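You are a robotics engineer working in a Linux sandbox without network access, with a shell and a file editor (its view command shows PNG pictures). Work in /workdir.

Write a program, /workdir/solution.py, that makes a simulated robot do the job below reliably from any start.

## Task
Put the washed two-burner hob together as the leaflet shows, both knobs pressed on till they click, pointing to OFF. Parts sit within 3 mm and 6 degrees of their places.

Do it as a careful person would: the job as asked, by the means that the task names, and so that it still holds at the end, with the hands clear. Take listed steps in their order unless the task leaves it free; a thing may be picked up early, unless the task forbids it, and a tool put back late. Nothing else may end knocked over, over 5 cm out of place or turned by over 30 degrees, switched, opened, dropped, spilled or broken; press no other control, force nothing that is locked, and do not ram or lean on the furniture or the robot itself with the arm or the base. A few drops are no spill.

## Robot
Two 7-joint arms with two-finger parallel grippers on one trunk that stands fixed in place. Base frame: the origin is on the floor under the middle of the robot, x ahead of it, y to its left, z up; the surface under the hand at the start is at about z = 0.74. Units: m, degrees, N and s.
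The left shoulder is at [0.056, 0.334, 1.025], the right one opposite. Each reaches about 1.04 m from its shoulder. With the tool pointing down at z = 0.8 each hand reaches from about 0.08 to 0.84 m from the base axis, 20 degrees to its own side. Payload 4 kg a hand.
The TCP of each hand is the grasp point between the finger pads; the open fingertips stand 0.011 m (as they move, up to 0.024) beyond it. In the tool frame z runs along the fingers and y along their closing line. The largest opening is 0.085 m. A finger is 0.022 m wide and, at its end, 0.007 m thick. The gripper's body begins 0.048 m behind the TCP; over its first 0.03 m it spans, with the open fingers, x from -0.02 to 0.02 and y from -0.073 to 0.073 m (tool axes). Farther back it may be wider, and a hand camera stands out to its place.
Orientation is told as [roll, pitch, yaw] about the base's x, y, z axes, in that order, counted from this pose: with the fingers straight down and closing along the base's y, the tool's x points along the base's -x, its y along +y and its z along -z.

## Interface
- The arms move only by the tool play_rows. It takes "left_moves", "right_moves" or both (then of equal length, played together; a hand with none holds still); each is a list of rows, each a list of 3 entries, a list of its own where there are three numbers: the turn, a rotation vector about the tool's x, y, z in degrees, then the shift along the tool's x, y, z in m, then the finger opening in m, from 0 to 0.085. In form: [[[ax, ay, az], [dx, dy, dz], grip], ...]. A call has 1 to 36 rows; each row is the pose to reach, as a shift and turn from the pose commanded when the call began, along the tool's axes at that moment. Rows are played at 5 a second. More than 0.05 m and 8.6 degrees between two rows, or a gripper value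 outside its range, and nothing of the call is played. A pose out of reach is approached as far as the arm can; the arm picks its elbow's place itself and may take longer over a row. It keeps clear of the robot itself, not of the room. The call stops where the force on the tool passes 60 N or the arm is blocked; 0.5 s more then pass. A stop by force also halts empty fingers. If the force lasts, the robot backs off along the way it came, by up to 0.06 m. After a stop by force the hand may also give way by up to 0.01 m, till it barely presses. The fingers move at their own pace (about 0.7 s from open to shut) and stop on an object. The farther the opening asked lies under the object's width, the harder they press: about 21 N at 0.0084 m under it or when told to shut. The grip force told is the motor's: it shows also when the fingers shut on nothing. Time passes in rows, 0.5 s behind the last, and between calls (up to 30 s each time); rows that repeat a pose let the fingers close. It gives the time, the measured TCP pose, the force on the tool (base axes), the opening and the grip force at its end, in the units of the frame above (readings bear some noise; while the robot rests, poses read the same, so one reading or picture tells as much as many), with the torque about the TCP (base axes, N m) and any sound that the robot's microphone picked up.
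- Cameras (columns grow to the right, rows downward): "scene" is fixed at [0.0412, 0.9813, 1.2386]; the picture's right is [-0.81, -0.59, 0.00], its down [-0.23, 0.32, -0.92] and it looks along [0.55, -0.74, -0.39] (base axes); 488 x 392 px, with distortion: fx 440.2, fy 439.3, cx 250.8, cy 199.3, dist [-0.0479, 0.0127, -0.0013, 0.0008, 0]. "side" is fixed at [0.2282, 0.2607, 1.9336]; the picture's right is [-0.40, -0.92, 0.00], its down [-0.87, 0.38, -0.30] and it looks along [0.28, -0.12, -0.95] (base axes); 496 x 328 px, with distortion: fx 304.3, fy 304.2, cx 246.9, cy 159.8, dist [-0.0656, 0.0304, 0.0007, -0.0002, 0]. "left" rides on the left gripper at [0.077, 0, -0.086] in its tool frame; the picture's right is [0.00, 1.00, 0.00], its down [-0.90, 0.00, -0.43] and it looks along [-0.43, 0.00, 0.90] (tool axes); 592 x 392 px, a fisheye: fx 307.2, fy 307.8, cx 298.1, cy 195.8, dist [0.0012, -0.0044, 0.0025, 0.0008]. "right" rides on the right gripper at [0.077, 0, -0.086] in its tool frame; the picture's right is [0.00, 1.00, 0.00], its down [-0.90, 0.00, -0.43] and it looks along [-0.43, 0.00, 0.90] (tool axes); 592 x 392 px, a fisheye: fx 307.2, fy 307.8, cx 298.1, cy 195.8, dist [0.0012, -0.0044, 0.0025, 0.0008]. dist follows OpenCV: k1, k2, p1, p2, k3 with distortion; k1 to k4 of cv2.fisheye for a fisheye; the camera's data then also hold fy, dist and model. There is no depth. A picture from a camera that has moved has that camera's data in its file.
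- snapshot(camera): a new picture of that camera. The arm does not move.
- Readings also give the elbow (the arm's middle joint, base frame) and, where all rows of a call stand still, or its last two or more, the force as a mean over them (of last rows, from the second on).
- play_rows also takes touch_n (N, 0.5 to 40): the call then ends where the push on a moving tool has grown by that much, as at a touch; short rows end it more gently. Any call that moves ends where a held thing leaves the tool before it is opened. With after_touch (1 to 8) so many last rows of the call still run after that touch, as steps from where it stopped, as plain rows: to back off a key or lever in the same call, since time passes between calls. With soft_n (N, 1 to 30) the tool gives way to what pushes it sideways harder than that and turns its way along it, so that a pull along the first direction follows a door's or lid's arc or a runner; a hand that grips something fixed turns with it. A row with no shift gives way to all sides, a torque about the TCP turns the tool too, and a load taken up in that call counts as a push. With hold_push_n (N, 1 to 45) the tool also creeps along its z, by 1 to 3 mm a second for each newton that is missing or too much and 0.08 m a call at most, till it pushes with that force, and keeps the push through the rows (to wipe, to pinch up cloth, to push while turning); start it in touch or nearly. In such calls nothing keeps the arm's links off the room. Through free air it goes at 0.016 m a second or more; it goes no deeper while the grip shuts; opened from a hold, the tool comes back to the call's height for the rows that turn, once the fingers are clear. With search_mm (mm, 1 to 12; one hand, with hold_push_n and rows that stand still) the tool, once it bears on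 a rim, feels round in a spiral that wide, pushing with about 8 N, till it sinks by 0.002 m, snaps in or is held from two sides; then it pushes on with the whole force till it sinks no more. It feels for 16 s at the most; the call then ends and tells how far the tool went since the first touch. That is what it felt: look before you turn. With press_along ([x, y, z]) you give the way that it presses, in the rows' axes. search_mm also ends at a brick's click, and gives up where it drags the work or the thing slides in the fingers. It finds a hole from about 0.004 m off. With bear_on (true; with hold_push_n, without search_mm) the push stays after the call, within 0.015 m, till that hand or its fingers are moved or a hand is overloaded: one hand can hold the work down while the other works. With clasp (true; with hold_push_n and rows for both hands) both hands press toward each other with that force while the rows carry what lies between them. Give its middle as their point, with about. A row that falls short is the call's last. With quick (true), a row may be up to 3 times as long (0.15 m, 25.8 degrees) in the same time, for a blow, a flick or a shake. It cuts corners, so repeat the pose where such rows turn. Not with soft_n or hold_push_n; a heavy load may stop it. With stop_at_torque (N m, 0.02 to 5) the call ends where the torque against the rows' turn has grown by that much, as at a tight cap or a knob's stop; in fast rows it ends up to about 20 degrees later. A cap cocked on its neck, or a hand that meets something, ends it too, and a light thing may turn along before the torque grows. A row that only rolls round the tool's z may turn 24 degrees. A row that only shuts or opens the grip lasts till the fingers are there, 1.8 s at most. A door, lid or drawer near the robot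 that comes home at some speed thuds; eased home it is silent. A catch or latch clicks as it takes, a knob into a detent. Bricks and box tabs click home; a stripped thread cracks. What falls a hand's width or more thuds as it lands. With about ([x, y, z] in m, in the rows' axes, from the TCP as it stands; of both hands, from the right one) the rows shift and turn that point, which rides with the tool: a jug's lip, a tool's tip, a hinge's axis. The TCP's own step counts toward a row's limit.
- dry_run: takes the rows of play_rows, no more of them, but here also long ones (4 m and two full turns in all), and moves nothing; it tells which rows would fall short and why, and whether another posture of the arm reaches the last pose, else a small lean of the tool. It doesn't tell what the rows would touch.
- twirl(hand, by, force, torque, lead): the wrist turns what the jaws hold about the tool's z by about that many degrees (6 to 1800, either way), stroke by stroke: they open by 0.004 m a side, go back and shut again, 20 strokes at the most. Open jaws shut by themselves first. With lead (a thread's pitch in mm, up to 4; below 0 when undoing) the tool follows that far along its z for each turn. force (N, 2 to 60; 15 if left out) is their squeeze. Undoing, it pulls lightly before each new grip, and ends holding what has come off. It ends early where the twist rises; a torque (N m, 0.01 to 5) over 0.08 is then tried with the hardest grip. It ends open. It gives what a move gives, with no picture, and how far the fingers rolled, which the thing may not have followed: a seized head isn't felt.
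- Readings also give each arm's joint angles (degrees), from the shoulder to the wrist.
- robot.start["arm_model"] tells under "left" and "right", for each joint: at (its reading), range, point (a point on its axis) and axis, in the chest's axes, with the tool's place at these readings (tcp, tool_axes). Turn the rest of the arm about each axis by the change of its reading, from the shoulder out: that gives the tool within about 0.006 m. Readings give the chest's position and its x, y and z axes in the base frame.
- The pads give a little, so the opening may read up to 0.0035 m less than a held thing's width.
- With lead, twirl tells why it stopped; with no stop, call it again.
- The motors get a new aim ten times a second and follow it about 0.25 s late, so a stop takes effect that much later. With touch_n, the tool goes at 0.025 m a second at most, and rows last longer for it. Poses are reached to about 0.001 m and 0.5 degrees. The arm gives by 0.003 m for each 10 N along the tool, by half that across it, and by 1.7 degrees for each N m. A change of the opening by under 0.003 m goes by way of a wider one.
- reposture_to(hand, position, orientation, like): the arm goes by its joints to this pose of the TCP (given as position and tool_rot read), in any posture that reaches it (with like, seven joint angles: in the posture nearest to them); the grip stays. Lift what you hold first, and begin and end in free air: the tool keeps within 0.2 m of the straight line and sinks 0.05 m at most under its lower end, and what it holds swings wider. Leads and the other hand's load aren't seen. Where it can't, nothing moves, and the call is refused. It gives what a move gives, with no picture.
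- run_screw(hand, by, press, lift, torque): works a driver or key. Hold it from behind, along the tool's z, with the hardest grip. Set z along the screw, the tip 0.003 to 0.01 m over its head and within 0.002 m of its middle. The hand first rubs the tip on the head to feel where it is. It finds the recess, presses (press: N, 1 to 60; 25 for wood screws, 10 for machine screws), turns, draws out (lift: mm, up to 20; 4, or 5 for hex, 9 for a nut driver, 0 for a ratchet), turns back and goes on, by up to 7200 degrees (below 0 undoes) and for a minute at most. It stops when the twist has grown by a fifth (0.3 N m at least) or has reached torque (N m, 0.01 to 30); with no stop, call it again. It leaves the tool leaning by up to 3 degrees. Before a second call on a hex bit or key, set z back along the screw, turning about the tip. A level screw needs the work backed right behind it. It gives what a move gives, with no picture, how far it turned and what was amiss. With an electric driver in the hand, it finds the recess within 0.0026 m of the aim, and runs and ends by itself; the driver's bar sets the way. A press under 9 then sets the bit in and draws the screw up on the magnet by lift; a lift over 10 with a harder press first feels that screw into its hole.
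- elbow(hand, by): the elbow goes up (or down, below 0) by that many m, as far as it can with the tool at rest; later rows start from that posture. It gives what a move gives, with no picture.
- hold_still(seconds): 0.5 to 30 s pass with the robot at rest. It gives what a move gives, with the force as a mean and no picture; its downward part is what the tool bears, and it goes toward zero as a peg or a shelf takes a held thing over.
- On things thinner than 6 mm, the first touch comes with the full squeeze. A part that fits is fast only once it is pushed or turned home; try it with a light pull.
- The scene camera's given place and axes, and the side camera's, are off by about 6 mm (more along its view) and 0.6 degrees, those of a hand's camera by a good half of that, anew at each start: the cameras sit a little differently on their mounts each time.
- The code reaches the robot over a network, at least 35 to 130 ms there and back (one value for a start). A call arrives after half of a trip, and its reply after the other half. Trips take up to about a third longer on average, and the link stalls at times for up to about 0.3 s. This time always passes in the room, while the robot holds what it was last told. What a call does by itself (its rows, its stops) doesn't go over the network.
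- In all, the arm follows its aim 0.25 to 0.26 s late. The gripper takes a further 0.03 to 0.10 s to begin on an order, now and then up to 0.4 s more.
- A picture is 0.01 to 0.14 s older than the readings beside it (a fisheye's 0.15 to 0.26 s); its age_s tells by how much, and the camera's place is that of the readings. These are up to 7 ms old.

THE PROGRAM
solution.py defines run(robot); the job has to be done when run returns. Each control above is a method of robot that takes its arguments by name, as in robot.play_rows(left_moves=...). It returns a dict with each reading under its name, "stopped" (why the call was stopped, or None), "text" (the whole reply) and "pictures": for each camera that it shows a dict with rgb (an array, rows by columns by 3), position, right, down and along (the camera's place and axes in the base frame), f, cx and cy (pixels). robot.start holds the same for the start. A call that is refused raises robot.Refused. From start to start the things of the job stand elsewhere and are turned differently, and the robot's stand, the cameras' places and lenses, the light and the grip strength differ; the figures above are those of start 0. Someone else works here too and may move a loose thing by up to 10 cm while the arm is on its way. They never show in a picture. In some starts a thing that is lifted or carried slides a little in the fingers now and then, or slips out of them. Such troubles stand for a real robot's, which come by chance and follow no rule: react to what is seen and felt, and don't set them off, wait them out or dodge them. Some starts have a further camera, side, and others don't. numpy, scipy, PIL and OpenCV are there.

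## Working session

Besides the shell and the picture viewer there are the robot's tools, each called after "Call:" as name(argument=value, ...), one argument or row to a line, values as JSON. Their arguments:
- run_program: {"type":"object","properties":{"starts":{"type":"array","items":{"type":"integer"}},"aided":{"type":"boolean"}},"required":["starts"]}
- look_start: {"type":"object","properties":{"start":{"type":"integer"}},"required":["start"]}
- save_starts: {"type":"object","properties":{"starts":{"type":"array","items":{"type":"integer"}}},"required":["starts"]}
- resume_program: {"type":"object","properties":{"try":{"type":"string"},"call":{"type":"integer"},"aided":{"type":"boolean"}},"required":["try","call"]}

Start 0 reads:
time_s: 0.0
left_position: [0.456, 0.2956, 1.0252]
left_tool_rot: [0.0, 0.0, 0.0]
left_force: [0.2, 0.6, 0.3]
left_wrist_torque: [0.01, -0.02, 0.0]
left_gripper_width: 0.0851
left_finger_force: 0.1
left_joint angles: [-42.4, 30.0, -73.2, 93.2, 29.2, 78.9, 145.5]
left_elbow: [0.2042, 0.4781, 1.3932]
right_position: [0.4395, -0.1345, 1.0606]
right_tool_rot: [0.0, 0.0, 0.0]
right_force: [0.2, 0.1, 0.6]
right_wrist_torque: [0.04, -0.02, 0.01]
right_gripper_width: 0.0851
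right_finger_force: 0.1
right_joint angles: [-1.3, 21.0, -41.3, 83.4, 13.9, 80.8, 139.7]
right_elbow: [0.2039, -0.3406, 1.4166]
chest position: [0.0001, 0.0002, 1.0248]
chest axes: [[1.0, 0.0, 0.0], [0.0, 1.0, 0.0], [0.0, 0.0, 1.0]]
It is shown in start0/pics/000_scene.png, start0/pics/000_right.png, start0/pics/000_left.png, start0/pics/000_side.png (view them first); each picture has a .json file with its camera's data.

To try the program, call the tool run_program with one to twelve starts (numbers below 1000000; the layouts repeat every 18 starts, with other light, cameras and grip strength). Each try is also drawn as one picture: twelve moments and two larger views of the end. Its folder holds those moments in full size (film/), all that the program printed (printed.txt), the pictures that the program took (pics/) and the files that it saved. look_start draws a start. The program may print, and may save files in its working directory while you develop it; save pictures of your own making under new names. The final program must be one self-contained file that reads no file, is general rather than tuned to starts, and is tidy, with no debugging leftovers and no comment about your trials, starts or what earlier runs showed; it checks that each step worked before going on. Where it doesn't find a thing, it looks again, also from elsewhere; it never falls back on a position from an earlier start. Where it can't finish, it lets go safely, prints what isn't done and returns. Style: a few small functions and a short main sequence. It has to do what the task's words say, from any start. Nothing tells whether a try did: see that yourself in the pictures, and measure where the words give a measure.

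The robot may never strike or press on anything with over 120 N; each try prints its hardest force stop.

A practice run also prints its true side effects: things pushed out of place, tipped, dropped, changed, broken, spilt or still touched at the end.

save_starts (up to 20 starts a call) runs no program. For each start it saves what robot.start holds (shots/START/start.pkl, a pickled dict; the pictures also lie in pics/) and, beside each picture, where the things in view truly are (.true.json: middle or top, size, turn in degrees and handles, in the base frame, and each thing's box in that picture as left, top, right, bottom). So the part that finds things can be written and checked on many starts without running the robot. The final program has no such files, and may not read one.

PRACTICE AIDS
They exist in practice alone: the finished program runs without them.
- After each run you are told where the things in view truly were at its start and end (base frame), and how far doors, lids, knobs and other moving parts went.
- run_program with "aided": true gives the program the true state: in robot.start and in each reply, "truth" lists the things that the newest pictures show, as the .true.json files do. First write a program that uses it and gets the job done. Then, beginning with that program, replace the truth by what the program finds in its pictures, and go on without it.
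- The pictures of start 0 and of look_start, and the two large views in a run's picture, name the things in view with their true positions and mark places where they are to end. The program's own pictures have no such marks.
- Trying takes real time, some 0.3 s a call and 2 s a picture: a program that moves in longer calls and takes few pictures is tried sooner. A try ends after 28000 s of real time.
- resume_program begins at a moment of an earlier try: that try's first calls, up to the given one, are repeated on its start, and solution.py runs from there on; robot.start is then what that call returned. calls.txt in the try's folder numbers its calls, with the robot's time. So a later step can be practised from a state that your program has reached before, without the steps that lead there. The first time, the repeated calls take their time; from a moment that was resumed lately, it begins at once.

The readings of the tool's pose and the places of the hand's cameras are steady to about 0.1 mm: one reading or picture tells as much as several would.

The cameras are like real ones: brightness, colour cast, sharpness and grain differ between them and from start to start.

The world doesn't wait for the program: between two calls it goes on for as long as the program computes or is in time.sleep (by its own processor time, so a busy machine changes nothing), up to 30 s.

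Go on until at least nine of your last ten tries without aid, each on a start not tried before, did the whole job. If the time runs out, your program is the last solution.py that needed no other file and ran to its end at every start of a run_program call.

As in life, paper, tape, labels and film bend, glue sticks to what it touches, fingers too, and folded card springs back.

```bash
cd /workdir; ls -laR . | head -50; for f in start0/pics/*.json; do echo $f; cat $f; echo; done; python3 -c "import numpy, scipy, cv2, PIL, sys; print(sys.version, numpy.__version__, scipy.__version__, cv2.__version__, PIL.__version__)"; nproc; free -g
```

```text
.:
total 16
drwxr-xr-x  4 agent agent 4096 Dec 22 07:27 .
drwxr-xr-x 22 root  root  4096 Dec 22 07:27 ..
drwxr-xr-x  2 agent agent 4096 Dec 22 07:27 pics
drwxr-xr-x  3 agent agent 4096 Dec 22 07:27 start0

./pics:
total 8
drwxr-xr-x 2 agent agent 4096 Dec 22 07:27 .
drwxr-xr-x 4 agent agent 4096 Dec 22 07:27 ..

./start0:
total 12
drwxr-xr-x 3 agent agent 4096 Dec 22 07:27 .
drwxr-xr-x 4 agent agent 4096 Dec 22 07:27 ..
drwxr-xr-x 2 agent agent 4096 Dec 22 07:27 pics

./start0/pics:
total 1172
drwxr-xr-x 2 agent agent   4096 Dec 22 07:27 .
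drwxr-xr-x 3 agent agent   4096 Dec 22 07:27 ..
-rw-r--r-- 1 agent agent    269 Jan  1  1970 000_left.json
-rw-r--r-- 1 agent agent 315474 Jan  1  1970 000_left.png
-rw-r--r-- 1 agent agent    274 Jan  1  1970 000_right.json
-rw-r--r-- 1 agent agent 315550 Jan  1  1970 000_right.png
-rw-r--r-- 1 agent agent    276 Jan  1  1970 000_scene.json
-rw-r--r-- 1 agent agent 274376 Jan  1  1970 000_scene.png
-rw-r--r-- 1 agent agent    278 Jan  1  1970 000_side.json
-rw-r--r-- 1 agent agent 258611 Jan  1  1970 000_side.png
start0/pics/000_left.json
{"position": [0.3803, 0.2945, 1.1103], "right": [0.0, 1.0, -0.0007], "down": [0.9015, 0.0004, 0.4328], "along": [0.4328, -0.0007, -0.9015], "f": 307.2, "cx": 298.1, "cy": 195.8, "fy": 307.8, "dist": [0.0012, -0.0044, 0.0025, 0.0008], "model": "fisheye", "age_s": 0.198}
start0/pics/000_right.json
{"position": [0.3623, -0.1349, 1.1471], "right": [-0.0003, 1.0, -0.0003], "down": [0.9015, 0.0004, 0.4328], "along": [0.4328, -0.0001, -0.9015], "f": 307.2, "cx": 298.1, "cy": 195.8, "fy": 307.8, "dist": [0.0012, -0.0044, 0.0025, 0.0008], "model": "fisheye", "age_s": 0.216}
start0/pics/000_scene.json
{"position": [0.0412, 0.9813, 1.2386], "right": [-0.805, -0.5933, 0.0], "down": [-0.2332, 0.3164, -0.9195], "along": [0.5456, -0.7402, -0.393], "f": 440.2, "cx": 250.8, "cy": 199.3, "fy": 439.3, "dist": [-0.0479, 0.0127, -0.0013, 0.0008, 0], "model": "radial", "age_s": 0.104}
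start0/pics/000_side.json
{"position": [0.2282, 0.2607, 1.9336], "right": [-0.3987, -0.9171, 0.0], "down": [-0.8739, 0.3799, -0.3034], "along": [0.2782, -0.1209, -0.9529], "f": 304.3, "cx": 246.9, "cy": 159.8, "fy": 304.2, "dist": [-0.0656, 0.0304, 0.0007, -0.0002, 0], "model": "radial", "age_s": 0.096}
3.13.15 (main, Aug  5 2026, 12:25:43) [GCC 15.3.0] 2.3.5 1.16.1 4.12.0 12.3.0
2
               total        used        free      shared  buff/cache   available
Mem:               3           0           3           0           0           3
Swap:              0           0           0
```

View /workdir/start0/pics/000_scene.png

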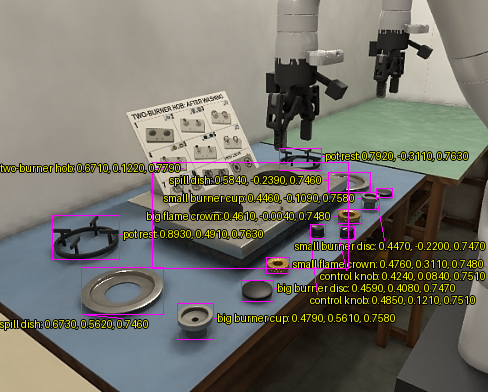

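View /workdir/start0/pics/000_right.png

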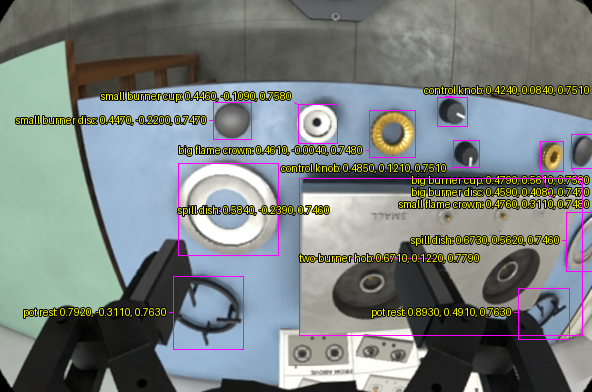

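View /workdir/start0/pics/000_left.png

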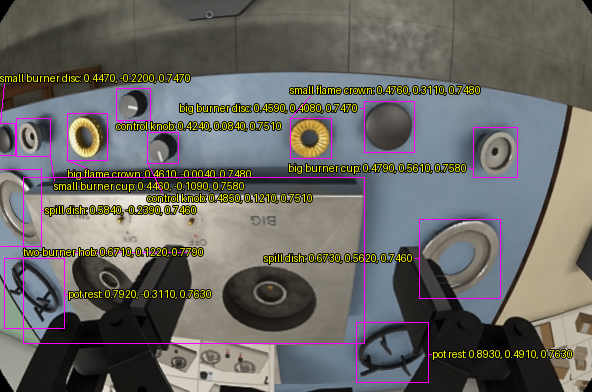

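View /workdir/start0/pics/000_side.png

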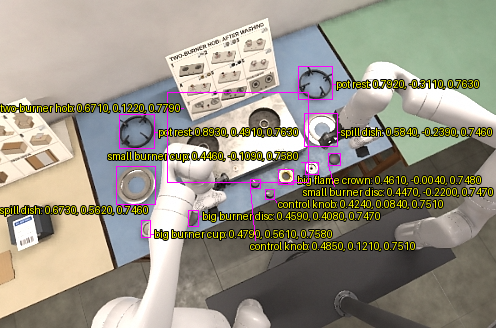

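Call:
save_starts(
  starts=[0,1,2,3,4,5,6,7,8,9,10,11,12,13,14,15,16,17],
)

```text
shots/0: start.pkl, pics/000_scene.true.json, pics/000_right.true.json, pics/000_left.true.json, pics/000_side.true.json
shots/1: start.pkl, pics/000_scene.true.json, pics/000_right.true.json, pics/000_left.true.json, pics/000_side.true.json
shots/2: start.pkl, pics/000_scene.true.json, pics/000_right.true.json, pics/000_left.true.json, pics/000_side.true.json
shots/3: start.pkl, pics/000_scene.true.json, pics/000_right.true.json, pics/000_left.true.json, pics/000_side.true.json
shots/4: start.pkl, pics/000_scene.true.json, pics/000_right.true.json, pics/000_left.true.json, pics/000_side.true.json
shots/5: start.pkl, pics/000_scene.true.json, pics/000_right.true.json, pics/000_left.true.json, pics/000_side.true.json
shots/6: start.pkl, pics/000_scene.true.json, pics/000_right.true.json, pics/000_left.true.json, pics/000_side.true.json
shots/7: start.pkl, pics/000_scene.true.json, pics/000_right.true.json, pics/000_left.true.json, pics/000_side.true.json
shots/8: start.pkl, pics/000_scene.true.json, pics/000_right.true.json, pics/000_left.true.json, pics/000_side.true.json
shots/9: start.pkl, pics/000_scene.true.json, pics/000_right.true.json, pics/000_left.true.json, pics/000_side.true.json
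shots/10: start.pkl, pics/000_scene.true.json, pics/000_right.true.json, pics/000_left.true.json, pics/000_side.true.json
shots/11: start.pkl, pics/000_scene.true.json, pics/000_right.true.json, pics/000_left.true.json, pics/000_side.true.json
shots/12: start.pkl, pics/000_scene.true.json, pics/000_right.true.json, pics/000_left.true.json, pics/000_side.true.json
shots/13: start.pkl, pics/000_scene.true.json, pics/000_right.true.json, pics/000_left.true.json, pics/000_side.true.json
shots/14: start.pkl, pics/000_scene.true.json, pics/000_right.true.json, pics/000_left.true.json, pics/000_side.true.json
shots/15: start.pkl, pics/000_scene.true.json, pics/000_right.true.json, pics/000_left.true.json, pics/000_side.true.json
shots/16: start.pkl, pics/000_scene.true.json, pics/000_right.true.json, pics/000_left.true.json, pics/000_side.true.json
shots/17: start.pkl, pics/000_scene.true.json, pics/000_right.true.json, pics/000_left.true.json, pics/000_side.true.json
```

```bash
cd /workdir; ls -R shots/0; cat shots/0/pics/000_side.true.json; echo; python3 -c "
import pickle
d=pickle.load(open('shots/0/start.pkl','rb'))
for k,v in d.items():
    if k=='pictures':
        for c,p in v.items(): print(c,{a:(b if a!='rgb' else b.shape) for a,b in p.items()})
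    else: print(k,repr(v))
"
```

```text
shots/0:
pics
start.pkl

shots/0/pics:
000_left.json
000_left.png
000_left.true.json
000_right.json
000_right.png
000_right.true.json
000_scene.json
000_scene.png
000_scene.true.json
000_side.json
000_side.png
000_side.true.json
{"time_s": 0.0, "things": [{"name": "big burner cup", "centre": [0.479, 0.561, 0.758], "size": [0.06, 0.06, 0.037], "yaw": 19.0, "tilt": 0, "foot_top_z": [0.74, 0.777], "box": [141, 220, 150, 237]}, {"name": "spill dish", "centre": [0.673, 0.562, 0.746], "size": [0.156, 0.156, 0.013], "yaw": 87.0, "tilt": 0, "foot_top_z": [0.74, 0.753], "box": [116, 166, 155, 204]}, {"name": "big flame crown", "centre": [0.461, -0.004, 0.748], "size": [0.06, 0.06, 0.017], "yaw": -94.0, "tilt": 0, "foot_top_z": [0.74, 0.757], "box": [278, 169, 293, 184]}, {"name": "big burner disc", "centre": [0.459, 0.408, 0.747], "size": [0.06, 0.06, 0.014], "yaw": -116.0, "tilt": 0, "foot_top_z": [0.74, 0.754], "box": [188, 210, 198, 226]}, {"name": "pot rest", "centre": [0.893, 0.491, 0.763], "size": [0.146, 0.146, 0.046], "yaw": 169.0, "tilt": 0, "foot_top_z": [0.74, 0.786], "box": [119, 114, 154, 148]}, {"name": "small burner cup", "centre": [0.446, -0.109, 0.758], "size": [0.048, 0.048, 0.037], "yaw": -61.0, "tilt": 0, "foot_top_z": [0.74, 0.777], "box": [305, 162, 318, 174]}, {"name": "spill dish", "centre": [0.584, -0.239, 0.746], "size": [0.156, 0.156, 0.013], "yaw": -91.0, "tilt": 0, "foot_top_z": [0.74, 0.753], "box": [304, 113, 337, 146]}, {"name": "small flame crown", "centre": [0.476, 0.311, 0.748], "size": [0.048, 0.048, 0.017], "yaw": 3.0, "tilt": 0, "foot_top_z": [0.74, 0.757]}, {"name": "small burner disc", "centre": [0.447, -0.22, 0.747], "size": [0.048, 0.048, 0.014], "yaw": 79.0, "tilt": 0, "foot_top_z": [0.74, 0.754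], "box": [328, 153, 340, 165]}, {"name": "pot rest", "centre": [0.792, -0.311, 0.763], "size": [0.146, 0.146, 0.046], "yaw": 46.0, "tilt": 0, "foot_top_z": [0.74, 0.786], "box": [298, 66, 332, 99]}, {"name": "control knob", "centre": [0.424, 0.084, 0.751], "size": [0.034, 0.034, 0.022], "yaw": -16.0, "tilt": 0, "foot_top_z": [0.74, 0.762], "box": [265, 189, 274, 199]}, {"name": "control knob", "centre": [0.485, 0.121, 0.751], "size": [0.034, 0.034, 0.022], "yaw": -79.0, "tilt": 0, "foot_top_z": [0.74, 0.762], "box": [250, 179, 260, 188]}, {"name": "two-burner hob", "centre": [0.671, 0.122, 0.779], "size": [0.5, 0.294, 0.078], "yaw": -90.0, "tilt": 0, "foot_top_z": [0.74, 0.818], "box": [167, 92, 308, 182]}]}
stopped None
text 'time_s: 0.0\nleft_position: [0.456, 0.2956, 1.0252]\nleft_tool_rot: [0.0, 0.0, 0.0]\nleft_force: [0.2, 0.6, 0.3]\nleft_wrist_torque: [0.01, -0.02, 0.0]\nleft_gripper_width: 0.0851\nleft_finger_force: 0.1\nleft_joint angles: [-42.4, 30.0, -73.2, 93.2, 29.2, 78.9, 145.5]\nleft_elbow: [0.2042, 0.4781, 1.3932]\nright_position: [0.4395, -0.1345, 1.0606]\nright_tool_rot: [0.0, 0.0, 0.0]\nright_force: [0.2, 0.1, 0.6]\nright_wrist_torque: [0.04, -0.02, 0.01]\nright_gripper_width: 0.0851\nright_finger_force: 0.1\nright_joint angles: [-1.3, 21.0, -41.3, 83.4, 13.9, 80.8, 139.7]\nright_elbow: [0.2039, -0.3406, 1.4166]\nchest position: [0.0001, 0.0002, 1.0248]\nchest axes: [[1.0, 0.0, 0.0], [0.0, 1.0, 0.0], [0.0, 0.0, 1.0]]'
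time_s 0.0
left_position [0.456, 0.2956, 1.0252]
left_tool_rot [0.0, 0.0, 0.0]
left_force [0.2, 0.6, 0.3]
left_wrist_torque [0.01, -0.02, 0.0]
left_gripper_width 0.0851
left_finger_force 0.1
left_joint angles [-42.4, 30.0, -73.2, 93.2, 29.2, 78.9, 145.5]
left_elbow [0.2042, 0.4781, 1.3932]
right_position [0.4395, -0.1345, 1.0606]
right_tool_rot [0.0, 0.0, 0.0]
right_force [0.2, 0.1, 0.6]
right_wrist_torque [0.04, -0.02, 0.01]
right_gripper_width 0.0851
right_finger_force 0.1
right_joint angles [-1.3, 21.0, -41.3, 83.4, 13.9, 80.8, 139.7]
right_elbow [0.2039, -0.3406, 1.4166]
chest position [0.0001, 0.0002, 1.0248]
chest axes [[1.0, 0.0, 0.0], [0.0, 1.0, 0.0], [0.0, 0.0, 1.0]]
scene {'position': array([0.0412, 0.9813, 1.2386]), 'right': array([-0.805 , -0.5933,  0.    ]), 'down': array([-0.2332,  0.3164, -0.9195]), 'along': array([ 0.5456, -0.7402, -0.393 ]), 'f': 440.2, 'cx': 250.8, 'cy': 199.3, 'fy': 439.3, 'dist': array([-0.0479,  0.0127, -0.0013,  0.0008,  0.    ]), 'model': 'radial', 'age_s': 0.104, 'rgb': (392, 488, 3)}
right {'position': array([ 0.3623, -0.1349,  1.1471]), 'right': array([-3.e-04,  1.e+00, -3.e-04]), 'down': array([9.015e-01, 4.000e-04, 4.328e-01]), 'along': array([ 4.328e-01, -1.000e-04, -9.015e-01]), 'f': 307.2, 'cx': 298.1, 'cy': 195.8, 'fy': 307.8, 'dist': array([ 0.0012, -0.0044,  0.0025,  0.0008]), 'model': 'fisheye', 'age_s': 0.216, 'rgb': (392, 592, 3)}
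left {'position': array([0.3803, 0.2945, 1.1103]), 'right': array([ 0.e+00,  1.e+00, -7.e-04]), 'down': array([9.015e-01, 4.000e-04, 4.328e-01]), 'along': array([ 4.328e-01, -7.000e-04, -9.015e-01]), 'f': 307.2, 'cx': 298.1, 'cy': 195.8, 'fy': 307.8, 'dist': array([ 0.0012, -0.0044,  0.0025,  0.0008]), 'model': 'fisheye', 'age_s': 0.198, 'rgb': (392, 592, 3)}
side {'position': array([0.2282, 0.2607, 1.9336]), 'right': array([-0.3987, -0.9171,  0.    ]), 'down': array([-0.8739,  0.3799, -0.3034]), 'along': array([ 0.2782, -0.1209, -0.9529]), 'f': 304.3, 'cx': 246.9, 'cy': 159.8, 'fy': 304.2, 'dist': array([-0.0656,  0.0304,  0.0007, -0.0002,  0.    ]), 'model': 'radial', 'age_s': 0.096, 'rgb': (328, 496, 3)}
arm_model {'left': {'at': [-42.43, 29.99, -73.22, 93.23, 29.19, 78.86, 145.47], 'range': [[-175.0, 175.0], [-126.0, 126.0], [-175.0, 175.0], [2.0, 145.0], [-175.0, 175.0], [-117.0, 117.0], [-175.0, 175.0]], 'point': [[0.06, 0.33, -0.1284], [0.0564, 0.334, 0.0], [0.1297, 0.4096, 0.1822], [0.2046, 0.4756, 0.3675], [0.3705, 0.3548, 0.3303], [0.456, 0.2957, 0.3099], [0.456, 0.2956, 0.1425]], 'axis': [[0.0, 0.0, -1.0], [-0.6747, 0.7381, 0.0], [0.3689, 0.3372, 0.8661], [0.4173, 0.7726, -0.4785], [0.8084, -0.5561, -0.1929], [0.5668, 0.8239, 0.0], [0.0003, -0.0001, -1.0]], 'slides': [False, False, False, False, False, False, False], 'tcp': [0.456, 0.2955, 0.0004], 'tool_axes': [[-1.0, -0.0001, -0.0003], [-0.0001, 1.0, -0.0001], [0.0003, -0.0001, -1.0]]}, 'right': {'at': [-1.31, 21.03, -41.27, 83.38, 13.88, 80.75, 139.73], 'range': [[-175.0, 175.0], [-126.0, 126.0], [-175.0, 175.0], [2.0, 145.0], [-175.0, 175.0], [-117.0, 117.0], [-175.0, 175.0]], 'point': [[0.06, -0.33, -0.1284], [0.0599, -0.3354, 0.0], [0.1352, -0.3435, 0.1964], [0.2069, -0.3403, 0.3942], [0.36, -0.2024, 0.3623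], [0.4397, -0.1347, 0.3453], [0.4396, -0.1345, 0.1779]], 'axis': [[0.0, 0.0, 1.0], [0.0229, 0.9997, 0.0], [-0.3588, 0.0082, -0.9334], [-0.5983, 0.7655, 0.2367], [-0.753, -0.6382, 0.1604], [-0.6465, 0.7629, 0.0], [-0.0002, -0.0002, 1.0]], 'slides': [False, False, False, False, False, False, False], 'tcp': [0.4396, -0.1345, 0.0358], 'tool_axes': [[-1.0, -0.0002, -0.0002], [-0.0002, 1.0, 0.0002], [0.0002, 0.0002, -1.0]]}}
```

```bash
cd /workdir; cat > /tmp/ls.py <<'E'
import json,glob,pickle
for s in range(18):
    th={}
    d=pickle.load(open(f'shots/{s}/start.pkl','rb'))
    best=[]
    for f in glob.glob(f'shots/{s}/pics/*.true.json'):
        for t in json.load(open(f))['things']:
            th[(t['name'],tuple(t['centre']))]=t
    print('START',s,list(d['pictures']),d['left_position'],d['right_position'],d['left_tool_rot'],d['right_tool_rot'],d['chest position'])
    for k in sorted(th):
        t=th[k]; print('   ',t['name'],t['centre'],t['size'],t['yaw'],t['tilt'],t['foot_top_z'],[x for x in t if x not in('name','centre','size','yaw','tilt','foot_top_z','box')])
E
python3 /tmp/ls.py
```

```text
START 0 ['scene', 'right', 'left', 'side'] [0.456, 0.2956, 1.0252] [0.4395, -0.1345, 1.0606] [0.0, 0.0, 0.0] [0.0, 0.0, 0.0] [0.0001, 0.0002, 1.0248]
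    big burner cup [0.479, 0.561, 0.758] [0.06, 0.06, 0.037] 19.0 0 [0.74, 0.777] []
    big burner disc [0.459, 0.408, 0.747] [0.06, 0.06, 0.014] -116.0 0 [0.74, 0.754] []
    big flame crown [0.461, -0.004, 0.748] [0.06, 0.06, 0.017] -94.0 0 [0.74, 0.757] []
    control knob [0.424, 0.084, 0.751] [0.034, 0.034, 0.022] -16.0 0 [0.74, 0.762] []
    control knob [0.485, 0.121, 0.751] [0.034, 0.034, 0.022] -79.0 0 [0.74, 0.762] []
    pot rest [0.792, -0.311, 0.763] [0.146, 0.146, 0.046] 46.0 0 [0.74, 0.786] []
    pot rest [0.893, 0.491, 0.763] [0.146, 0.146, 0.046] 169.0 0 [0.74, 0.786] []
    small burner cup [0.446, -0.109, 0.758] [0.048, 0.048, 0.037] -61.0 0 [0.74, 0.777] []
    small burner disc [0.447, -0.22, 0.747] [0.048, 0.048, 0.014] 79.0 0 [0.74, 0.754] []
    small flame crown [0.476, 0.311, 0.748] [0.048, 0.048, 0.017] 3.0 0 [0.74, 0.757] []
    spill dish [0.584, -0.239, 0.746] [0.156, 0.156, 0.013] -91.0 0 [0.74, 0.753] []
    spill dish [0.673, 0.562, 0.746] [0.156, 0.156, 0.013] 87.0 0 [0.74, 0.753] []
    two-burner hob [0.671, 0.122, 0.779] [0.5, 0.294, 0.078] -90.0 0 [0.74, 0.818] []
START 1 ['scene', 'right', 'left', 'side'] [0.4307, 0.1609, 1.0746] [0.4728, -0.2686, 1.084] [0.0, 0.0, 0.0] [0.0, -0.1, 0.0] [-0.0, 0.0, 1.0248]
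    big burner cup [0.436, 0.263, 0.758] [0.06, 0.06, 0.037] 152.0 0 [0.74, 0.777] []
    big burner disc [0.464, 0.374, 0.747] [0.06, 0.06, 0.014] -11.0 0 [0.74, 0.754] []
    big flame crown [0.463, -0.13, 0.748] [0.06, 0.06, 0.017] -110.0 0 [0.74, 0.757] []
    control knob [0.463, -0.033, 0.751] [0.034, 0.034, 0.022] -140.0 0 [0.74, 0.762] []
    control knob [0.491, 0.059, 0.751] [0.034, 0.034, 0.022] 93.0 0 [0.74, 0.762] []
    pot rest [0.835, 0.395, 0.763] [0.146, 0.146, 0.046] -104.0 0 [0.74, 0.786] []
    pot rest [0.838, -0.486, 0.763] [0.146, 0.146, 0.046] -16.0 0 [0.74, 0.786] []
    small burner cup [0.46, -0.267, 0.758] [0.048, 0.048, 0.037] -69.0 0 [0.74, 0.777] []
    small burner disc [0.473, -0.345, 0.747] [0.048, 0.048, 0.014] 7.0 0 [0.74, 0.754] []
    small flame crown [0.44, 0.171, 0.748] [0.048, 0.048, 0.017] -27.0 0 [0.74, 0.757] []
    spill dish [0.601, -0.417, 0.746] [0.156, 0.156, 0.013] -94.0 0 [0.74, 0.753] []
    spill dish [0.615, 0.354, 0.746] [0.156, 0.156, 0.013] -69.0 0 [0.74, 0.753] []
    two-burner hob [0.671, -0.027, 0.779] [0.5, 0.294, 0.078] -90.0 0 [0.74, 0.818] []
START 2 ['scene', 'right', 'left', 'side'] [0.4255, 0.1745, 1.0985] [0.4996, -0.2136, 1.0151] [0.0, 0.0, 0.0] [0.0, 0.0, 0.0] [0.0001, 0.0001, 1.0248]
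    big burner cup [0.421, 0.312, 0.758] [0.06, 0.06, 0.037] -75.0 0 [0.74, 0.777] []
    big burner disc [0.381, 0.408, 0.747] [0.06, 0.06, 0.014] -59.0 0 [0.74, 0.754] []
    big flame crown [0.399, -0.05, 0.748] [0.06, 0.06, 0.017] -82.0 0 [0.74, 0.757] []
    control knob [0.376, 0.039, 0.751] [0.034, 0.034, 0.022] 101.0 0 [0.74, 0.762] []
    control knob [0.436, 0.039, 0.751] [0.034, 0.034, 0.022] 30.0 0 [0.74, 0.762] []
    pot rest [0.745, -0.351, 0.763] [0.146, 0.146, 0.046] 47.0 0 [0.74, 0.786] []
    pot rest [0.783, 0.463, 0.763] [0.146, 0.146, 0.046] -81.0 0 [0.74, 0.786] []
    small burner cup [0.371, -0.169, 0.758] [0.048, 0.048, 0.037] 13.0 0 [0.74, 0.777] []
    small burner disc [0.4, -0.267, 0.747] [0.048, 0.048, 0.014] -130.0 0 [0.74, 0.754] []
    small flame crown [0.403, 0.165, 0.748] [0.048, 0.048, 0.017] -93.0 0 [0.74, 0.757] []
    spill dish [0.535, -0.326, 0.746] [0.156, 0.156, 0.013] -90.0 0 [0.74, 0.753] []
    spill dish [0.56, 0.514, 0.746] [0.156, 0.156, 0.013] 72.0 0 [0.74, 0.753] []
    two-burner hob [0.621, 0.073, 0.779] [0.5, 0.294, 0.078] -90.0 0 [0.74, 0.818] []
START 3 ['scene', 'right', 'left', 'side'] [0.4182, 0.1911, 1.0683] [0.4415, -0.1276, 1.0871] [0.0, 0.0, 0.0] [0.0, 0.0, 0.0] [0.0001, -0.0, 1.0249]
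    big burner cup [0.464, 0.269, 0.758] [0.06, 0.06, 0.037] -167.0 0 [0.74, 0.777] []
    big burner disc [0.433, 0.438, 0.747] [0.06, 0.06, 0.014] -103.0 0 [0.74, 0.754] []
    big flame crown [0.472, 0.018, 0.748] [0.06, 0.06, 0.017] -83.0 0 [0.74, 0.757] []
    control knob [0.46, 0.096, 0.751] [0.034, 0.034, 0.022] 109.0 0 [0.74, 0.762] []
    control knob [0.482, 0.167, 0.751] [0.034, 0.034, 0.022] -110.0 0 [0.74, 0.762] []
    pot rest [0.805, -0.279, 0.763] [0.146, 0.146, 0.046] 10.0 0 [0.74, 0.786] []
    pot rest [0.915, 0.52, 0.763] [0.146, 0.146, 0.046] -164.0 0 [0.74, 0.786] []
    small burner cup [0.452, -0.094, 0.758] [0.048, 0.048, 0.037] 66.0 0 [0.74, 0.777] []
    small burner disc [0.454, -0.177, 0.747] [0.048, 0.048, 0.014] 100.0 0 [0.74, 0.754] []
    small flame crown [0.455, 0.524, 0.748] [0.048, 0.048, 0.017] 114.0 0 [0.74, 0.757] []
    spill dish [0.589, -0.309, 0.746] [0.156, 0.156, 0.013] -89.0 0 [0.74, 0.753] []
    spill dish [0.662, 0.514, 0.746] [0.156, 0.156, 0.013] -78.0 0 [0.74, 0.753] []
    two-burner hob [0.671, 0.122, 0.779] [0.5, 0.294, 0.078] -90.0 0 [0.74, 0.818] []
START 4 ['scene', 'right', 'left', 'side'] [0.4476, 0.1047, 1.0983] [0.479, -0.346, 1.0964] [0.0, 0.0, 0.0] [0.0, -0.1, 0.1] [-0.0, -0.0001, 1.0249]
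    big burner cup [0.354, 0.185, 0.758] [0.06, 0.06, 0.037] -162.0 0 [0.74, 0.777] []
    big burner disc [0.359, 0.369, 0.747] [0.06, 0.06, 0.014] -84.0 0 [0.74, 0.754] []
    big flame crown [0.366, -0.171, 0.748] [0.06, 0.06, 0.017] -87.0 0 [0.74, 0.757] []
    control knob [0.347, 0.027, 0.751] [0.034, 0.034, 0.022] 50.0 0 [0.74, 0.762] []
    control knob [0.377, -0.036, 0.751] [0.034, 0.034, 0.022] -57.0 0 [0.74, 0.762] []
    pot rest [0.729, 0.41, 0.763] [0.146, 0.146, 0.046] -129.0 0 [0.74, 0.786] []
    pot rest [0.77, -0.444, 0.763] [0.146, 0.146, 0.046] 84.0 0 [0.74, 0.786] []
    small burner cup [0.343, -0.29, 0.758] [0.048, 0.048, 0.037] 1.0 0 [0.74, 0.777] []
    small burner disc [0.369, -0.435, 0.747] [0.048, 0.048, 0.014] 41.0 0 [0.74, 0.754] []
    small flame crown [0.355, 0.101, 0.748] [0.048, 0.048, 0.017] -102.0 0 [0.74, 0.757] []
    spill dish [0.501, -0.411, 0.746] [0.156, 0.156, 0.013] -88.0 0 [0.74, 0.753] []
    spill dish [0.509, 0.355, 0.746] [0.156, 0.156, 0.013] -98.0 0 [0.74, 0.753] []
    two-burner hob [0.571, -0.027, 0.779] [0.5, 0.294, 0.078] -90.0 0 [0.74, 0.818] []
START 5 ['scene', 'right', 'left', 'side'] [0.4496, 0.3046, 1.1143] [0.5257, -0.1365, 1.0111] [0.0, 0.0, 0.0] [0.1, 0.0, 0.1] [-0.0001, 0.0001, 1.0247]
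    big burner cup [0.406, 0.264, 0.758] [0.06, 0.06, 0.037] -92.0 0 [0.74, 0.777] []
    big burner disc [0.496, 0.422, 0.747] [0.06, 0.06, 0.014] -92.0 0 [0.74, 0.754] []
    big flame crown [0.414, 0.013, 0.748] [0.06, 0.06, 0.017] -99.0 0 [0.74, 0.757] []
    control knob [0.42, 0.187, 0.751] [0.034, 0.034, 0.022] 26.0 0 [0.74, 0.762] []
    control knob [0.424, 0.089, 0.751] [0.034, 0.034, 0.022] -173.0 0 [0.74, 0.762] []
    pot rest [0.781, -0.277, 0.763] [0.146, 0.146, 0.046] -30.0 0 [0.74, 0.786] []
    pot rest [0.821, 0.501, 0.763] [0.146, 0.146, 0.046] -108.0 0 [0.74, 0.786] []
    small burner cup [0.388, -0.127, 0.758] [0.048, 0.048, 0.037] -162.0 0 [0.74, 0.777] []
    small burner disc [0.392, -0.293, 0.747] [0.048, 0.048, 0.014] -67.0 0 [0.74, 0.754] []
    small flame crown [0.38, 0.488, 0.748] [0.048, 0.048, 0.017] 123.0 0 [0.74, 0.757] []
    spill dish [0.521, -0.234, 0.746] [0.156, 0.156, 0.013] -90.0 0 [0.74, 0.753] []
    spill dish [0.57, 0.586, 0.746] [0.156, 0.156, 0.013] -71.0 0 [0.74, 0.753] []
    two-burner hob [0.621, 0.123, 0.779] [0.5, 0.294, 0.078] -90.0 0 [0.74, 0.818] []
START 6 ['scene', 'right', 'left', 'side'] [0.4871, 0.2407, 1.0632] [0.4367, -0.1446, 1.0798] [-0.2, -0.1, 0.0] [0.0, 0.0, 0.0] [-0.0001, -0.0, 1.0249]
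    big burner cup [0.349, 0.272, 0.758] [0.06, 0.06, 0.037] -95.0 0 [0.74, 0.777] []
    big burner disc [0.707, 0.386, 0.747] [0.06, 0.06, 0.014] 8.0 0 [0.74, 0.754] []
    big flame crown [0.372, -0.036, 0.748] [0.06, 0.06, 0.017] 168.0 0 [0.74, 0.757] []
    control knob [0.361, 0.101, 0.751] [0.034, 0.034, 0.022] -20.0 0 [0.74, 0.762] []
    control knob [0.377, 0.044, 0.751] [0.034, 0.034, 0.022] -94.0 0 [0.74, 0.762] []
    pot rest [0.663, 0.53, 0.763] [0.146, 0.146, 0.046] -13.0 0 [0.74, 0.786] []
    pot rest [0.734, -0.373, 0.763] [0.146, 0.146, 0.046] 19.0 0 [0.74, 0.786] []
    small burner cup [0.361, -0.118, 0.758] [0.048, 0.048, 0.037] 85.0 0 [0.74, 0.777] []
    small burner disc [0.374, -0.241, 0.747] [0.048, 0.048, 0.014] 26.0 0 [0.74, 0.754] []
    small flame crown [0.329, 0.173, 0.748] [0.048, 0.048, 0.017] -29.0 0 [0.74, 0.757] []
    spill dish [0.445, 0.492, 0.746] [0.156, 0.156, 0.013] 66.0 0 [0.74, 0.753] []
    spill dish [0.525, -0.376, 0.746] [0.156, 0.156, 0.013] -76.0 0 [0.74, 0.753] []
    two-burner hob [0.571, 0.073, 0.779] [0.5, 0.294, 0.078] -90.0 0 [0.74, 0.818] []
START 7 ['scene', 'right', 'left', 'side'] [0.4163, 0.195, 1.0933] [0.5052, -0.2006, 1.0144] [0.0, -0.1, 0.1] [0.0, -0.1, 0.1] [-0.0002, 0.0, 1.0248]
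    big burner cup [0.474, 0.277, 0.758] [0.06, 0.06, 0.037] -95.0 0 [0.74, 0.777] []
    big burner disc [0.43, 0.439, 0.747] [0.06, 0.06, 0.014] -86.0 0 [0.74, 0.754] []
    big flame crown [0.446, -0.092, 0.748] [0.06, 0.06, 0.017] -94.0 0 [0.74, 0.757] []
    control knob [0.42, 0.059, 0.751] [0.034, 0.034, 0.022] 14.0 0 [0.74, 0.762] []
    control knob [0.483, 0.048, 0.751] [0.034, 0.034, 0.022] -179.0 0 [0.74, 0.762] []
    pot rest [0.876, -0.29, 0.763] [0.146, 0.146, 0.046] 169.0 0 [0.74, 0.786] []
    pot rest [0.917, 0.448, 0.763] [0.146, 0.146, 0.046] 62.0 0 [0.74, 0.786] []
    small burner cup [0.445, -0.18, 0.758] [0.048, 0.048, 0.037] 162.0 0 [0.74, 0.777] []
    small burner disc [0.437, -0.328, 0.747] [0.048, 0.048, 0.014] -177.0 0 [0.74, 0.754] []
    small flame crown [0.473, 0.163, 0.748] [0.048, 0.048, 0.017] 56.0 0 [0.74, 0.757] []
    spill dish [0.605, 0.465, 0.746] [0.156, 0.156, 0.013] -140.0 0 [0.74, 0.753] []
    spill dish [0.624, -0.296, 0.746] [0.156, 0.156, 0.013] 86.0 0 [0.74, 0.753] []
    two-burner hob [0.671, 0.073, 0.779] [0.5, 0.294, 0.078] -90.0 0 [0.74, 0.818] []
START 8 ['scene', 'right', 'left', 'side'] [0.5312, 0.2423, 1.0104] [0.4131, -0.202, 1.0873] [0.0, -0.1, 0.1] [0.0, 0.0, 0.0] [-0.0001, 0.0, 1.025]
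    big burner cup [0.466, 0.245, 0.758] [0.06, 0.06, 0.037] -71.0 0 [0.74, 0.777] []
    big burner disc [0.441, 0.384, 0.747] [0.06, 0.06, 0.014] -114.0 0 [0.74, 0.754] []
    big flame crown [0.463, -0.141, 0.748] [0.06, 0.06, 0.017] -7.0 0 [0.74, 0.757] []
    control knob [0.45, 0.001, 0.751] [0.034, 0.034, 0.022] 26.0 0 [0.74, 0.762] []
    control knob [0.484, 0.065, 0.751] [0.034, 0.034, 0.022] -84.0 0 [0.74, 0.762] []
    pot rest [0.819, -0.366, 0.763] [0.146, 0.146, 0.046] 79.0 0 [0.74, 0.786] []
    pot rest [0.888, 0.433, 0.763] [0.146, 0.146, 0.046] -78.0 0 [0.74, 0.786] []
    small burner cup [0.475, -0.224, 0.758] [0.048, 0.048, 0.037] 67.0 0 [0.74, 0.777] []
    small burner disc [0.464, -0.358, 0.747] [0.048, 0.048, 0.014] -152.0 0 [0.74, 0.754] []
    small flame crown [0.448, 0.133, 0.748] [0.048, 0.048, 0.017] 12.0 0 [0.74, 0.757] []
    spill dish [0.612, -0.362, 0.746] [0.156, 0.156, 0.013] -80.0 0 [0.74, 0.753] []
    spill dish [0.653, 0.417, 0.746] [0.156, 0.156, 0.013] -61.0 0 [0.74, 0.753] []
    two-burner hob [0.671, 0.023, 0.779] [0.5, 0.294, 0.078] -90.0 0 [0.74, 0.818] []
START 9 ['scene', 'right', 'left', 'side'] [0.5165, 0.169, 1.0146] [0.4798, -0.2551, 1.0285] [0.0, 0.0, 0.0] [0.0, 0.0, 0.0] [-0.0001, 0.0001, 1.0249]
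    big burner cup [0.398, 0.183, 0.758] [0.06, 0.06, 0.037] 119.0 0 [0.74, 0.777] []
    big burner disc [0.406, 0.282, 0.747] [0.06, 0.06, 0.014] -92.0 0 [0.74, 0.754] []
    big flame crown [0.401, -0.14, 0.748] [0.06, 0.06, 0.017] 144.0 0 [0.74, 0.757] []
    control knob [0.424, -0.06, 0.751] [0.034, 0.034, 0.022] 159.0 0 [0.74, 0.762] []
    control knob [0.435, 0.009, 0.751] [0.034, 0.034, 0.022] -18.0 0 [0.74, 0.762] []
    pot rest [0.739, -0.492, 0.763] [0.146, 0.146, 0.046] -175.0 0 [0.74, 0.786] []
    pot rest [0.81, 0.413, 0.763] [0.146, 0.146, 0.046] 55.0 0 [0.74, 0.786] []
    small burner cup [0.413, -0.252, 0.758] [0.048, 0.048, 0.037] 130.0 0 [0.74, 0.777] []
    small burner disc [0.419, -0.342, 0.747] [0.048, 0.048, 0.014] -122.0 0 [0.74, 0.754] []
    small flame crown [0.418, 0.092, 0.748] [0.048, 0.048, 0.017] -94.0 0 [0.74, 0.757] []
    spill dish [0.538, 0.405, 0.746] [0.156, 0.156, 0.013] 2.0 0 [0.74, 0.753] []
    spill dish [0.549, -0.38, 0.746] [0.156, 0.156, 0.013] -89.0 0 [0.74, 0.753] []
    two-burner hob [0.621, -0.027, 0.779] [0.5, 0.294, 0.078] -90.0 0 [0.74, 0.818] []
START 10 ['scene', 'right', 'left', 'side'] [0.4407, 0.1316, 1.0868] [0.507, -0.1952, 1.0473] [0.0, 0.0, 0.0] [0.0, -0.1, 0.0] [-0.0002, -0.0001, 1.0249]
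    big burner cup [0.458, 0.257, 0.758] [0.06, 0.06, 0.037] 67.0 0 [0.74, 0.777] []
    big burner disc [0.453, 0.389, 0.747] [0.06, 0.06, 0.014] -65.0 0 [0.74, 0.754] []
    big flame crown [0.458, -0.084, 0.748] [0.06, 0.06, 0.017] -72.0 0 [0.74, 0.757] []
    control knob [0.429, 0.009, 0.751] [0.034, 0.034, 0.022] 42.0 0 [0.74, 0.762] []
    control knob [0.455, 0.076, 0.751] [0.034, 0.034, 0.022] -75.0 0 [0.74, 0.762] []
    pot rest [0.801, -0.403, 0.763] [0.146, 0.146, 0.046] -146.0 0 [0.74, 0.786] []
    pot rest [0.817, 0.45, 0.763] [0.146, 0.146, 0.046] 112.0 0 [0.74, 0.786] []
    small burner cup [0.472, -0.192, 0.758] [0.048, 0.048, 0.037] 164.0 0 [0.74, 0.777] []
    small burner disc [0.429, -0.298, 0.747] [0.048, 0.048, 0.014] -108.0 0 [0.74, 0.754] []
    small flame crown [0.467, 0.162, 0.748] [0.048, 0.048, 0.017] -20.0 0 [0.74, 0.757] []
    spill dish [0.592, -0.345, 0.746] [0.156, 0.156, 0.013] -80.0 0 [0.74, 0.753] []
    spill dish [0.609, 0.408, 0.746] [0.156, 0.156, 0.013] -94.0 0 [0.74, 0.753] []
    two-burner hob [0.671, 0.022, 0.779] [0.5, 0.294, 0.078] -90.0 0 [0.74, 0.818] []
START 11 ['scene', 'right', 'left', 'side'] [0.5174, 0.1659, 1.0143] [0.49, -0.2351, 1.0207] [0.0, 0.0, 0.0] [0.0, -0.1, 0.0] [-0.0002, 0.0001, 1.0248]
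    big burner cup [0.317, 0.222, 0.758] [0.06, 0.06, 0.037] -108.0 0 [0.74, 0.777] []
    big burner disc [0.306, 0.327, 0.747] [0.06, 0.06, 0.014] 143.0 0 [0.74, 0.754] []
    big flame crown [0.309, -0.105, 0.748] [0.06, 0.06, 0.017] 50.0 0 [0.74, 0.757] []
    control knob [0.315, -0.024, 0.751] [0.034, 0.034, 0.022] -78.0 0 [0.74, 0.762] []
    control knob [0.318, 0.041, 0.751] [0.034, 0.034, 0.022] -77.0 0 [0.74, 0.762] []
    hob leaflet [0.796, 0.082, 0.873] [0.42, 0.193, 0.265] -91.0 0 [0.74, 1.005] []
    pot rest [0.689, 0.465, 0.763] [0.146, 0.146, 0.046] 18.0 0 [0.74, 0.786] []
    pot rest [0.734, -0.366, 0.763] [0.146, 0.146, 0.046] 47.0 0 [0.74, 0.786] []
    small burner cup [0.323, -0.203, 0.758] [0.048, 0.048, 0.037] -131.0 0 [0.74, 0.777] []
    small burner disc [0.336, -0.324, 0.747] [0.048, 0.048, 0.014] 31.0 0 [0.74, 0.754] []
    small flame crown [0.314, 0.126, 0.748] [0.048, 0.048, 0.017] -78.0 0 [0.74, 0.757] []
    spill dish [0.444, 0.388, 0.746] [0.156, 0.156, 0.013] -87.0 0 [0.74, 0.753] []
    spill dish [0.529, -0.355, 0.746] [0.156, 0.156, 0.013] -89.0 0 [0.74, 0.753] []
    two-burner hob [0.521, 0.023, 0.779] [0.5, 0.294, 0.078] -90.0 0 [0.74, 0.818] []
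START 12 ['scene', 'right', 'left', 'side'] [0.4315, 0.1592, 1.0851] [0.4173, -0.1932, 1.0946] [0.0, 0.0, 0.0] [0.1, -0.1, 0.0] [-0.0001, 0.0001, 1.0248]
    big burner cup [0.427, 0.233, 0.758] [0.06, 0.06, 0.037] -92.0 0 [0.74, 0.777] []
    big burner disc [0.464, 0.329, 0.747] [0.06, 0.06, 0.014] 62.0 0 [0.74, 0.754] []
    big flame crown [0.401, -0.102, 0.748] [0.06, 0.06, 0.017] -88.0 0 [0.74, 0.757] []
    control knob [0.393, -0.018, 0.751] [0.034, 0.034, 0.022] 53.0 0 [0.74, 0.762] []
    control knob [0.403, 0.049, 0.751] [0.034, 0.034, 0.022] -89.0 0 [0.74, 0.762] []
    pot rest [0.744, 0.399, 0.763] [0.146, 0.146, 0.046] -111.0 0 [0.74, 0.786] []
    pot rest [0.801, -0.358, 0.763] [0.146, 0.146, 0.046] 51.0 0 [0.74, 0.786] []
    small burner cup [0.386, -0.186, 0.758] [0.048, 0.048, 0.037] 10.0 0 [0.74, 0.777] []
    small burner disc [0.396, -0.326, 0.747] [0.048, 0.048, 0.014] 92.0 0 [0.74, 0.754] []
    small flame crown [0.392, 0.153, 0.748] [0.048, 0.048, 0.017] -170.0 0 [0.74, 0.757] []
    spill dish [0.521, 0.494, 0.746] [0.156, 0.156, 0.013] 21.0 0 [0.74, 0.753] []
    spill dish [0.547, -0.358, 0.746] [0.156, 0.156, 0.013] -125.0 0 [0.74, 0.753] []
    two-burner hob [0.621, 0.022, 0.779] [0.5, 0.294, 0.078] -90.0 0 [0.74, 0.818] []
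START 13 ['scene', 'right', 'left', 'side'] [0.4596, 0.2904, 1.0199] [0.374, -0.0422, 1.0824] [0.0, 0.0, 0.1] [0.0, 0.0, 0.0] [-0.0001, 0.0, 1.0247]
    big burner cup [0.419, 0.383, 0.758] [0.06, 0.06, 0.037] 105.0 0 [0.74, 0.777] []
    big burner disc [0.388, 0.521, 0.747] [0.06, 0.06, 0.014] -12.0 0 [0.74, 0.754] []
    big flame crown [0.418, 0.047, 0.748] [0.06, 0.06, 0.017] -85.0 0 [0.74, 0.757] []
    control knob [0.399, 0.119, 0.751] [0.034, 0.034, 0.022] -84.0 0 [0.74, 0.762] []
    control knob [0.415, 0.202, 0.751] [0.034, 0.034, 0.022] -85.0 0 [0.74, 0.762] []
    pot rest [0.725, 0.56, 0.763] [0.146, 0.146, 0.046] 9.0 0 [0.74, 0.786] []
    pot rest [0.854, -0.24, 0.763] [0.146, 0.146, 0.046] 150.0 0 [0.74, 0.786] []
    small burner cup [0.407, -0.099, 0.758] [0.048, 0.048, 0.037] -6.0 0 [0.74, 0.777] []
    small burner disc [0.445, -0.213, 0.747] [0.048, 0.048, 0.014] -156.0 0 [0.74, 0.754] []
    small flame crown [0.425, 0.303, 0.748] [0.048, 0.048, 0.017] 3.0 0 [0.74, 0.757] []
    spill dish [0.496, 0.664, 0.746] [0.156, 0.156, 0.013] 79.0 0 [0.74, 0.753] []
    spill dish [0.638, -0.198, 0.746] [0.156, 0.156, 0.013] -76.0 0 [0.74, 0.753] []
    two-burner hob [0.621, 0.173, 0.779] [0.5, 0.294, 0.078] -90.0 0 [0.74, 0.818] []
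START 14 ['scene', 'right', 'left', 'side'] [0.4398, 0.1337, 1.096] [0.4648, -0.2823, 1.0955] [0.0, 0.0, 0.0] [0.1, -0.1, 0.0] [-0.0, -0.0, 1.0249]
    big burner cup [0.416, 0.233, 0.758] [0.06, 0.06, 0.037] -78.0 0 [0.74, 0.777] []
    big burner disc [0.391, 0.403, 0.747] [0.06, 0.06, 0.014] -75.0 0 [0.74, 0.754] []
    big flame crown [0.397, -0.096, 0.748] [0.06, 0.06, 0.017] -66.0 0 [0.74, 0.757] []
    control knob [0.363, -0.01, 0.751] [0.034, 0.034, 0.022] 131.0 0 [0.74, 0.762] []
    control knob [0.437, 0.026, 0.751] [0.034, 0.034, 0.022] -91.0 0 [0.74, 0.762] []
    pot rest [0.788, -0.444, 0.763] [0.146, 0.146, 0.046] 24.0 0 [0.74, 0.786] []
    pot rest [0.895, 0.413, 0.763] [0.146, 0.146, 0.046] -11.0 0 [0.74, 0.786] []
    small burner cup [0.54, -0.286, 0.758] [0.048, 0.048, 0.037] 155.0 0 [0.74, 0.777] []
    small burner disc [0.407, -0.367, 0.747] [0.048, 0.048, 0.014] 125.0 0 [0.74, 0.754] []
    small flame crown [0.413, 0.139, 0.748] [0.048, 0.048, 0.017] -100.0 0 [0.74, 0.757] []
    spill dish [0.553, -0.423, 0.746] [0.156, 0.156, 0.013] 175.0 0 [0.74, 0.753] []
    spill dish [0.644, 0.414, 0.746] [0.156, 0.156, 0.013] 169.0 0 [0.74, 0.753] []
    two-burner hob [0.621, 0.023, 0.779] [0.5, 0.294, 0.078] -90.0 0 [0.74, 0.818] []
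START 15 ['scene', 'right', 'left', 'side'] [0.5199, 0.1588, 1.0115] [0.4821, -0.2509, 1.0504] [0.0, 0.0, 0.0] [0.0, 0.0, 0.0] [0.0001, 0.0001, 1.0249]
    big burner cup [0.459, 0.194, 0.758] [0.06, 0.06, 0.037] -93.0 0 [0.74, 0.777] []
    big burner disc [0.452, 0.333, 0.747] [0.06, 0.06, 0.014] 3.0 0 [0.74, 0.754] []
    big flame crown [0.453, -0.142, 0.748] [0.06, 0.06, 0.017] -90.0 0 [0.74, 0.757] []
    control knob [0.46, -0.053, 0.751] [0.034, 0.034, 0.022] -118.0 0 [0.74, 0.762] []
    control knob [0.479, 0.023, 0.751] [0.034, 0.034, 0.022] -24.0 0 [0.74, 0.762] []
    pot rest [0.822, 0.362, 0.763] [0.146, 0.146, 0.046] -92.0 0 [0.74, 0.786] []
    pot rest [0.93, -0.412, 0.763] [0.146, 0.146, 0.046] 93.0 0 [0.74, 0.786] []
    small burner cup [0.448, -0.23, 0.758] [0.048, 0.048, 0.037] -102.0 0 [0.74, 0.777] []
    small burner disc [0.512, -0.324, 0.747] [0.048, 0.048, 0.014] -96.0 0 [0.74, 0.754] []
    small flame crown [0.455, 0.096, 0.748] [0.048, 0.048, 0.017] -99.0 0 [0.74, 0.757] []
    spill dish [0.605, 0.364, 0.746] [0.156, 0.156, 0.013] 4.0 0 [0.74, 0.753] []
    spill dish [0.674, -0.521, 0.746] [0.156, 0.156, 0.013] -172.0 0 [0.74, 0.753] []
    two-burner hob [0.671, -0.027, 0.779] [0.5, 0.294, 0.078] -90.0 0 [0.74, 0.818] []
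START 16 ['scene', 'right', 'left', 'side'] [0.4799, 0.2547, 1.0306] [0.4433, -0.1224, 1.0616] [0.0, 0.0, 0.0] [0.0, 0.0, 0.0] [0.0, 0.0, 1.0251]
    big burner cup [0.349, 0.303, 0.758] [0.06, 0.06, 0.037] -83.0 0 [0.74, 0.777] []
    big burner disc [0.339, 0.419, 0.747] [0.06, 0.06, 0.014] 137.0 0 [0.74, 0.754] []
    big flame crown [0.373, -0.007, 0.748] [0.06, 0.06, 0.017] -90.0 0 [0.74, 0.757] []
    control knob [0.36, 0.096, 0.751] [0.034, 0.034, 0.022] 15.0 0 [0.74, 0.762] []
    control knob [0.372, -0.115, 0.751] [0.034, 0.034, 0.022] 66.0 0 [0.74, 0.762] []
    pot rest [0.784, 0.486, 0.763] [0.146, 0.146, 0.046] -17.0 0 [0.74, 0.786] []
    pot rest [0.811, -0.323, 0.763] [0.146, 0.146, 0.046] 98.0 0 [0.74, 0.786] []
    small burner cup [0.35, -0.185, 0.758] [0.048, 0.048, 0.037] -71.0 0 [0.74, 0.777] []
    small burner disc [0.346, -0.266, 0.747] [0.048, 0.048, 0.014] 65.0 0 [0.74, 0.754] []
    small flame crown [0.343, 0.193, 0.748] [0.048, 0.048, 0.017] 50.0 0 [0.74, 0.757] []
    spill dish [0.515, -0.376, 0.746] [0.156, 0.156, 0.013] -139.0 0 [0.74, 0.753] []
    spill dish [0.534, 0.474, 0.746] [0.156, 0.156, 0.013] -73.0 0 [0.74, 0.753] []
    two-burner hob [0.571, 0.072, 0.779] [0.5, 0.294, 0.078] -90.0 0 [0.74, 0.818] []
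START 17 ['scene', 'right', 'left', 'side'] [0.3979, 0.2301, 1.0984] [0.4331, -0.1543, 1.0603] [0.0, 0.0, 0.0] [0.0, 0.0, 0.0] [0.0001, 0.0002, 1.0248]
    big burner cup [0.397, 0.312, 0.758] [0.06, 0.06, 0.037] -95.0 0 [0.74, 0.777] []
    big burner disc [0.422, 0.41, 0.747] [0.06, 0.06, 0.014] -28.0 0 [0.74, 0.754] []
    big flame crown [0.416, -0.028, 0.748] [0.06, 0.06, 0.017] -111.0 0 [0.74, 0.757] []
    control knob [0.395, 0.11, 0.751] [0.034, 0.034, 0.022] 84.0 0 [0.74, 0.762] []
    control knob [0.434, 0.051, 0.751] [0.034, 0.034, 0.022] -66.0 0 [0.74, 0.762] []
    pot rest [0.811, -0.313, 0.763] [0.146, 0.146, 0.046] 5.0 0 [0.74, 0.786] []
    pot rest [0.813, 0.479, 0.763] [0.146, 0.146, 0.046] -146.0 0 [0.74, 0.786] []
    small burner cup [0.391, -0.115, 0.758] [0.048, 0.048, 0.037] -87.0 0 [0.74, 0.777] []
    small burner disc [0.45, -0.265, 0.747] [0.048, 0.048, 0.014] -90.0 0 [0.74, 0.754] []
    small flame crown [0.417, 0.192, 0.748] [0.048, 0.048, 0.017] -156.0 0 [0.74, 0.757] []
    spill dish [0.519, -0.405, 0.746] [0.156, 0.156, 0.013] 17.0 0 [0.74, 0.753] []
    spill dish [0.592, 0.453, 0.746] [0.156, 0.156, 0.013] 22.0 0 [0.74, 0.753] []
    two-burner hob [0.621, 0.072, 0.779] [0.5, 0.294, 0.078] -90.0 0 [0.74, 0.818] []
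```

```bash
cd /workdir; mkdir -p v; python3 -c "
from PIL import Image
import pickle
for cam in ['scene','right','left']:
  for part in range(2):
    ims=[Image.fromarray(pickle.load(open(f'shots/{s}/start.pkl','rb'))['pictures'][cam]['rgb']) for s in range(part*9,part*9+9)]
    w=max(i.width for i in ims);h=max(i.height for i in ims)
    M=Image.new('RGB',(w*3,h*3))
    for k,i in enumerate(ims): M.paste(i,(k%3*w,k//3*h))
    M.save(f'v/{cam}{part}.png')
"
```

```text
(no output)
```

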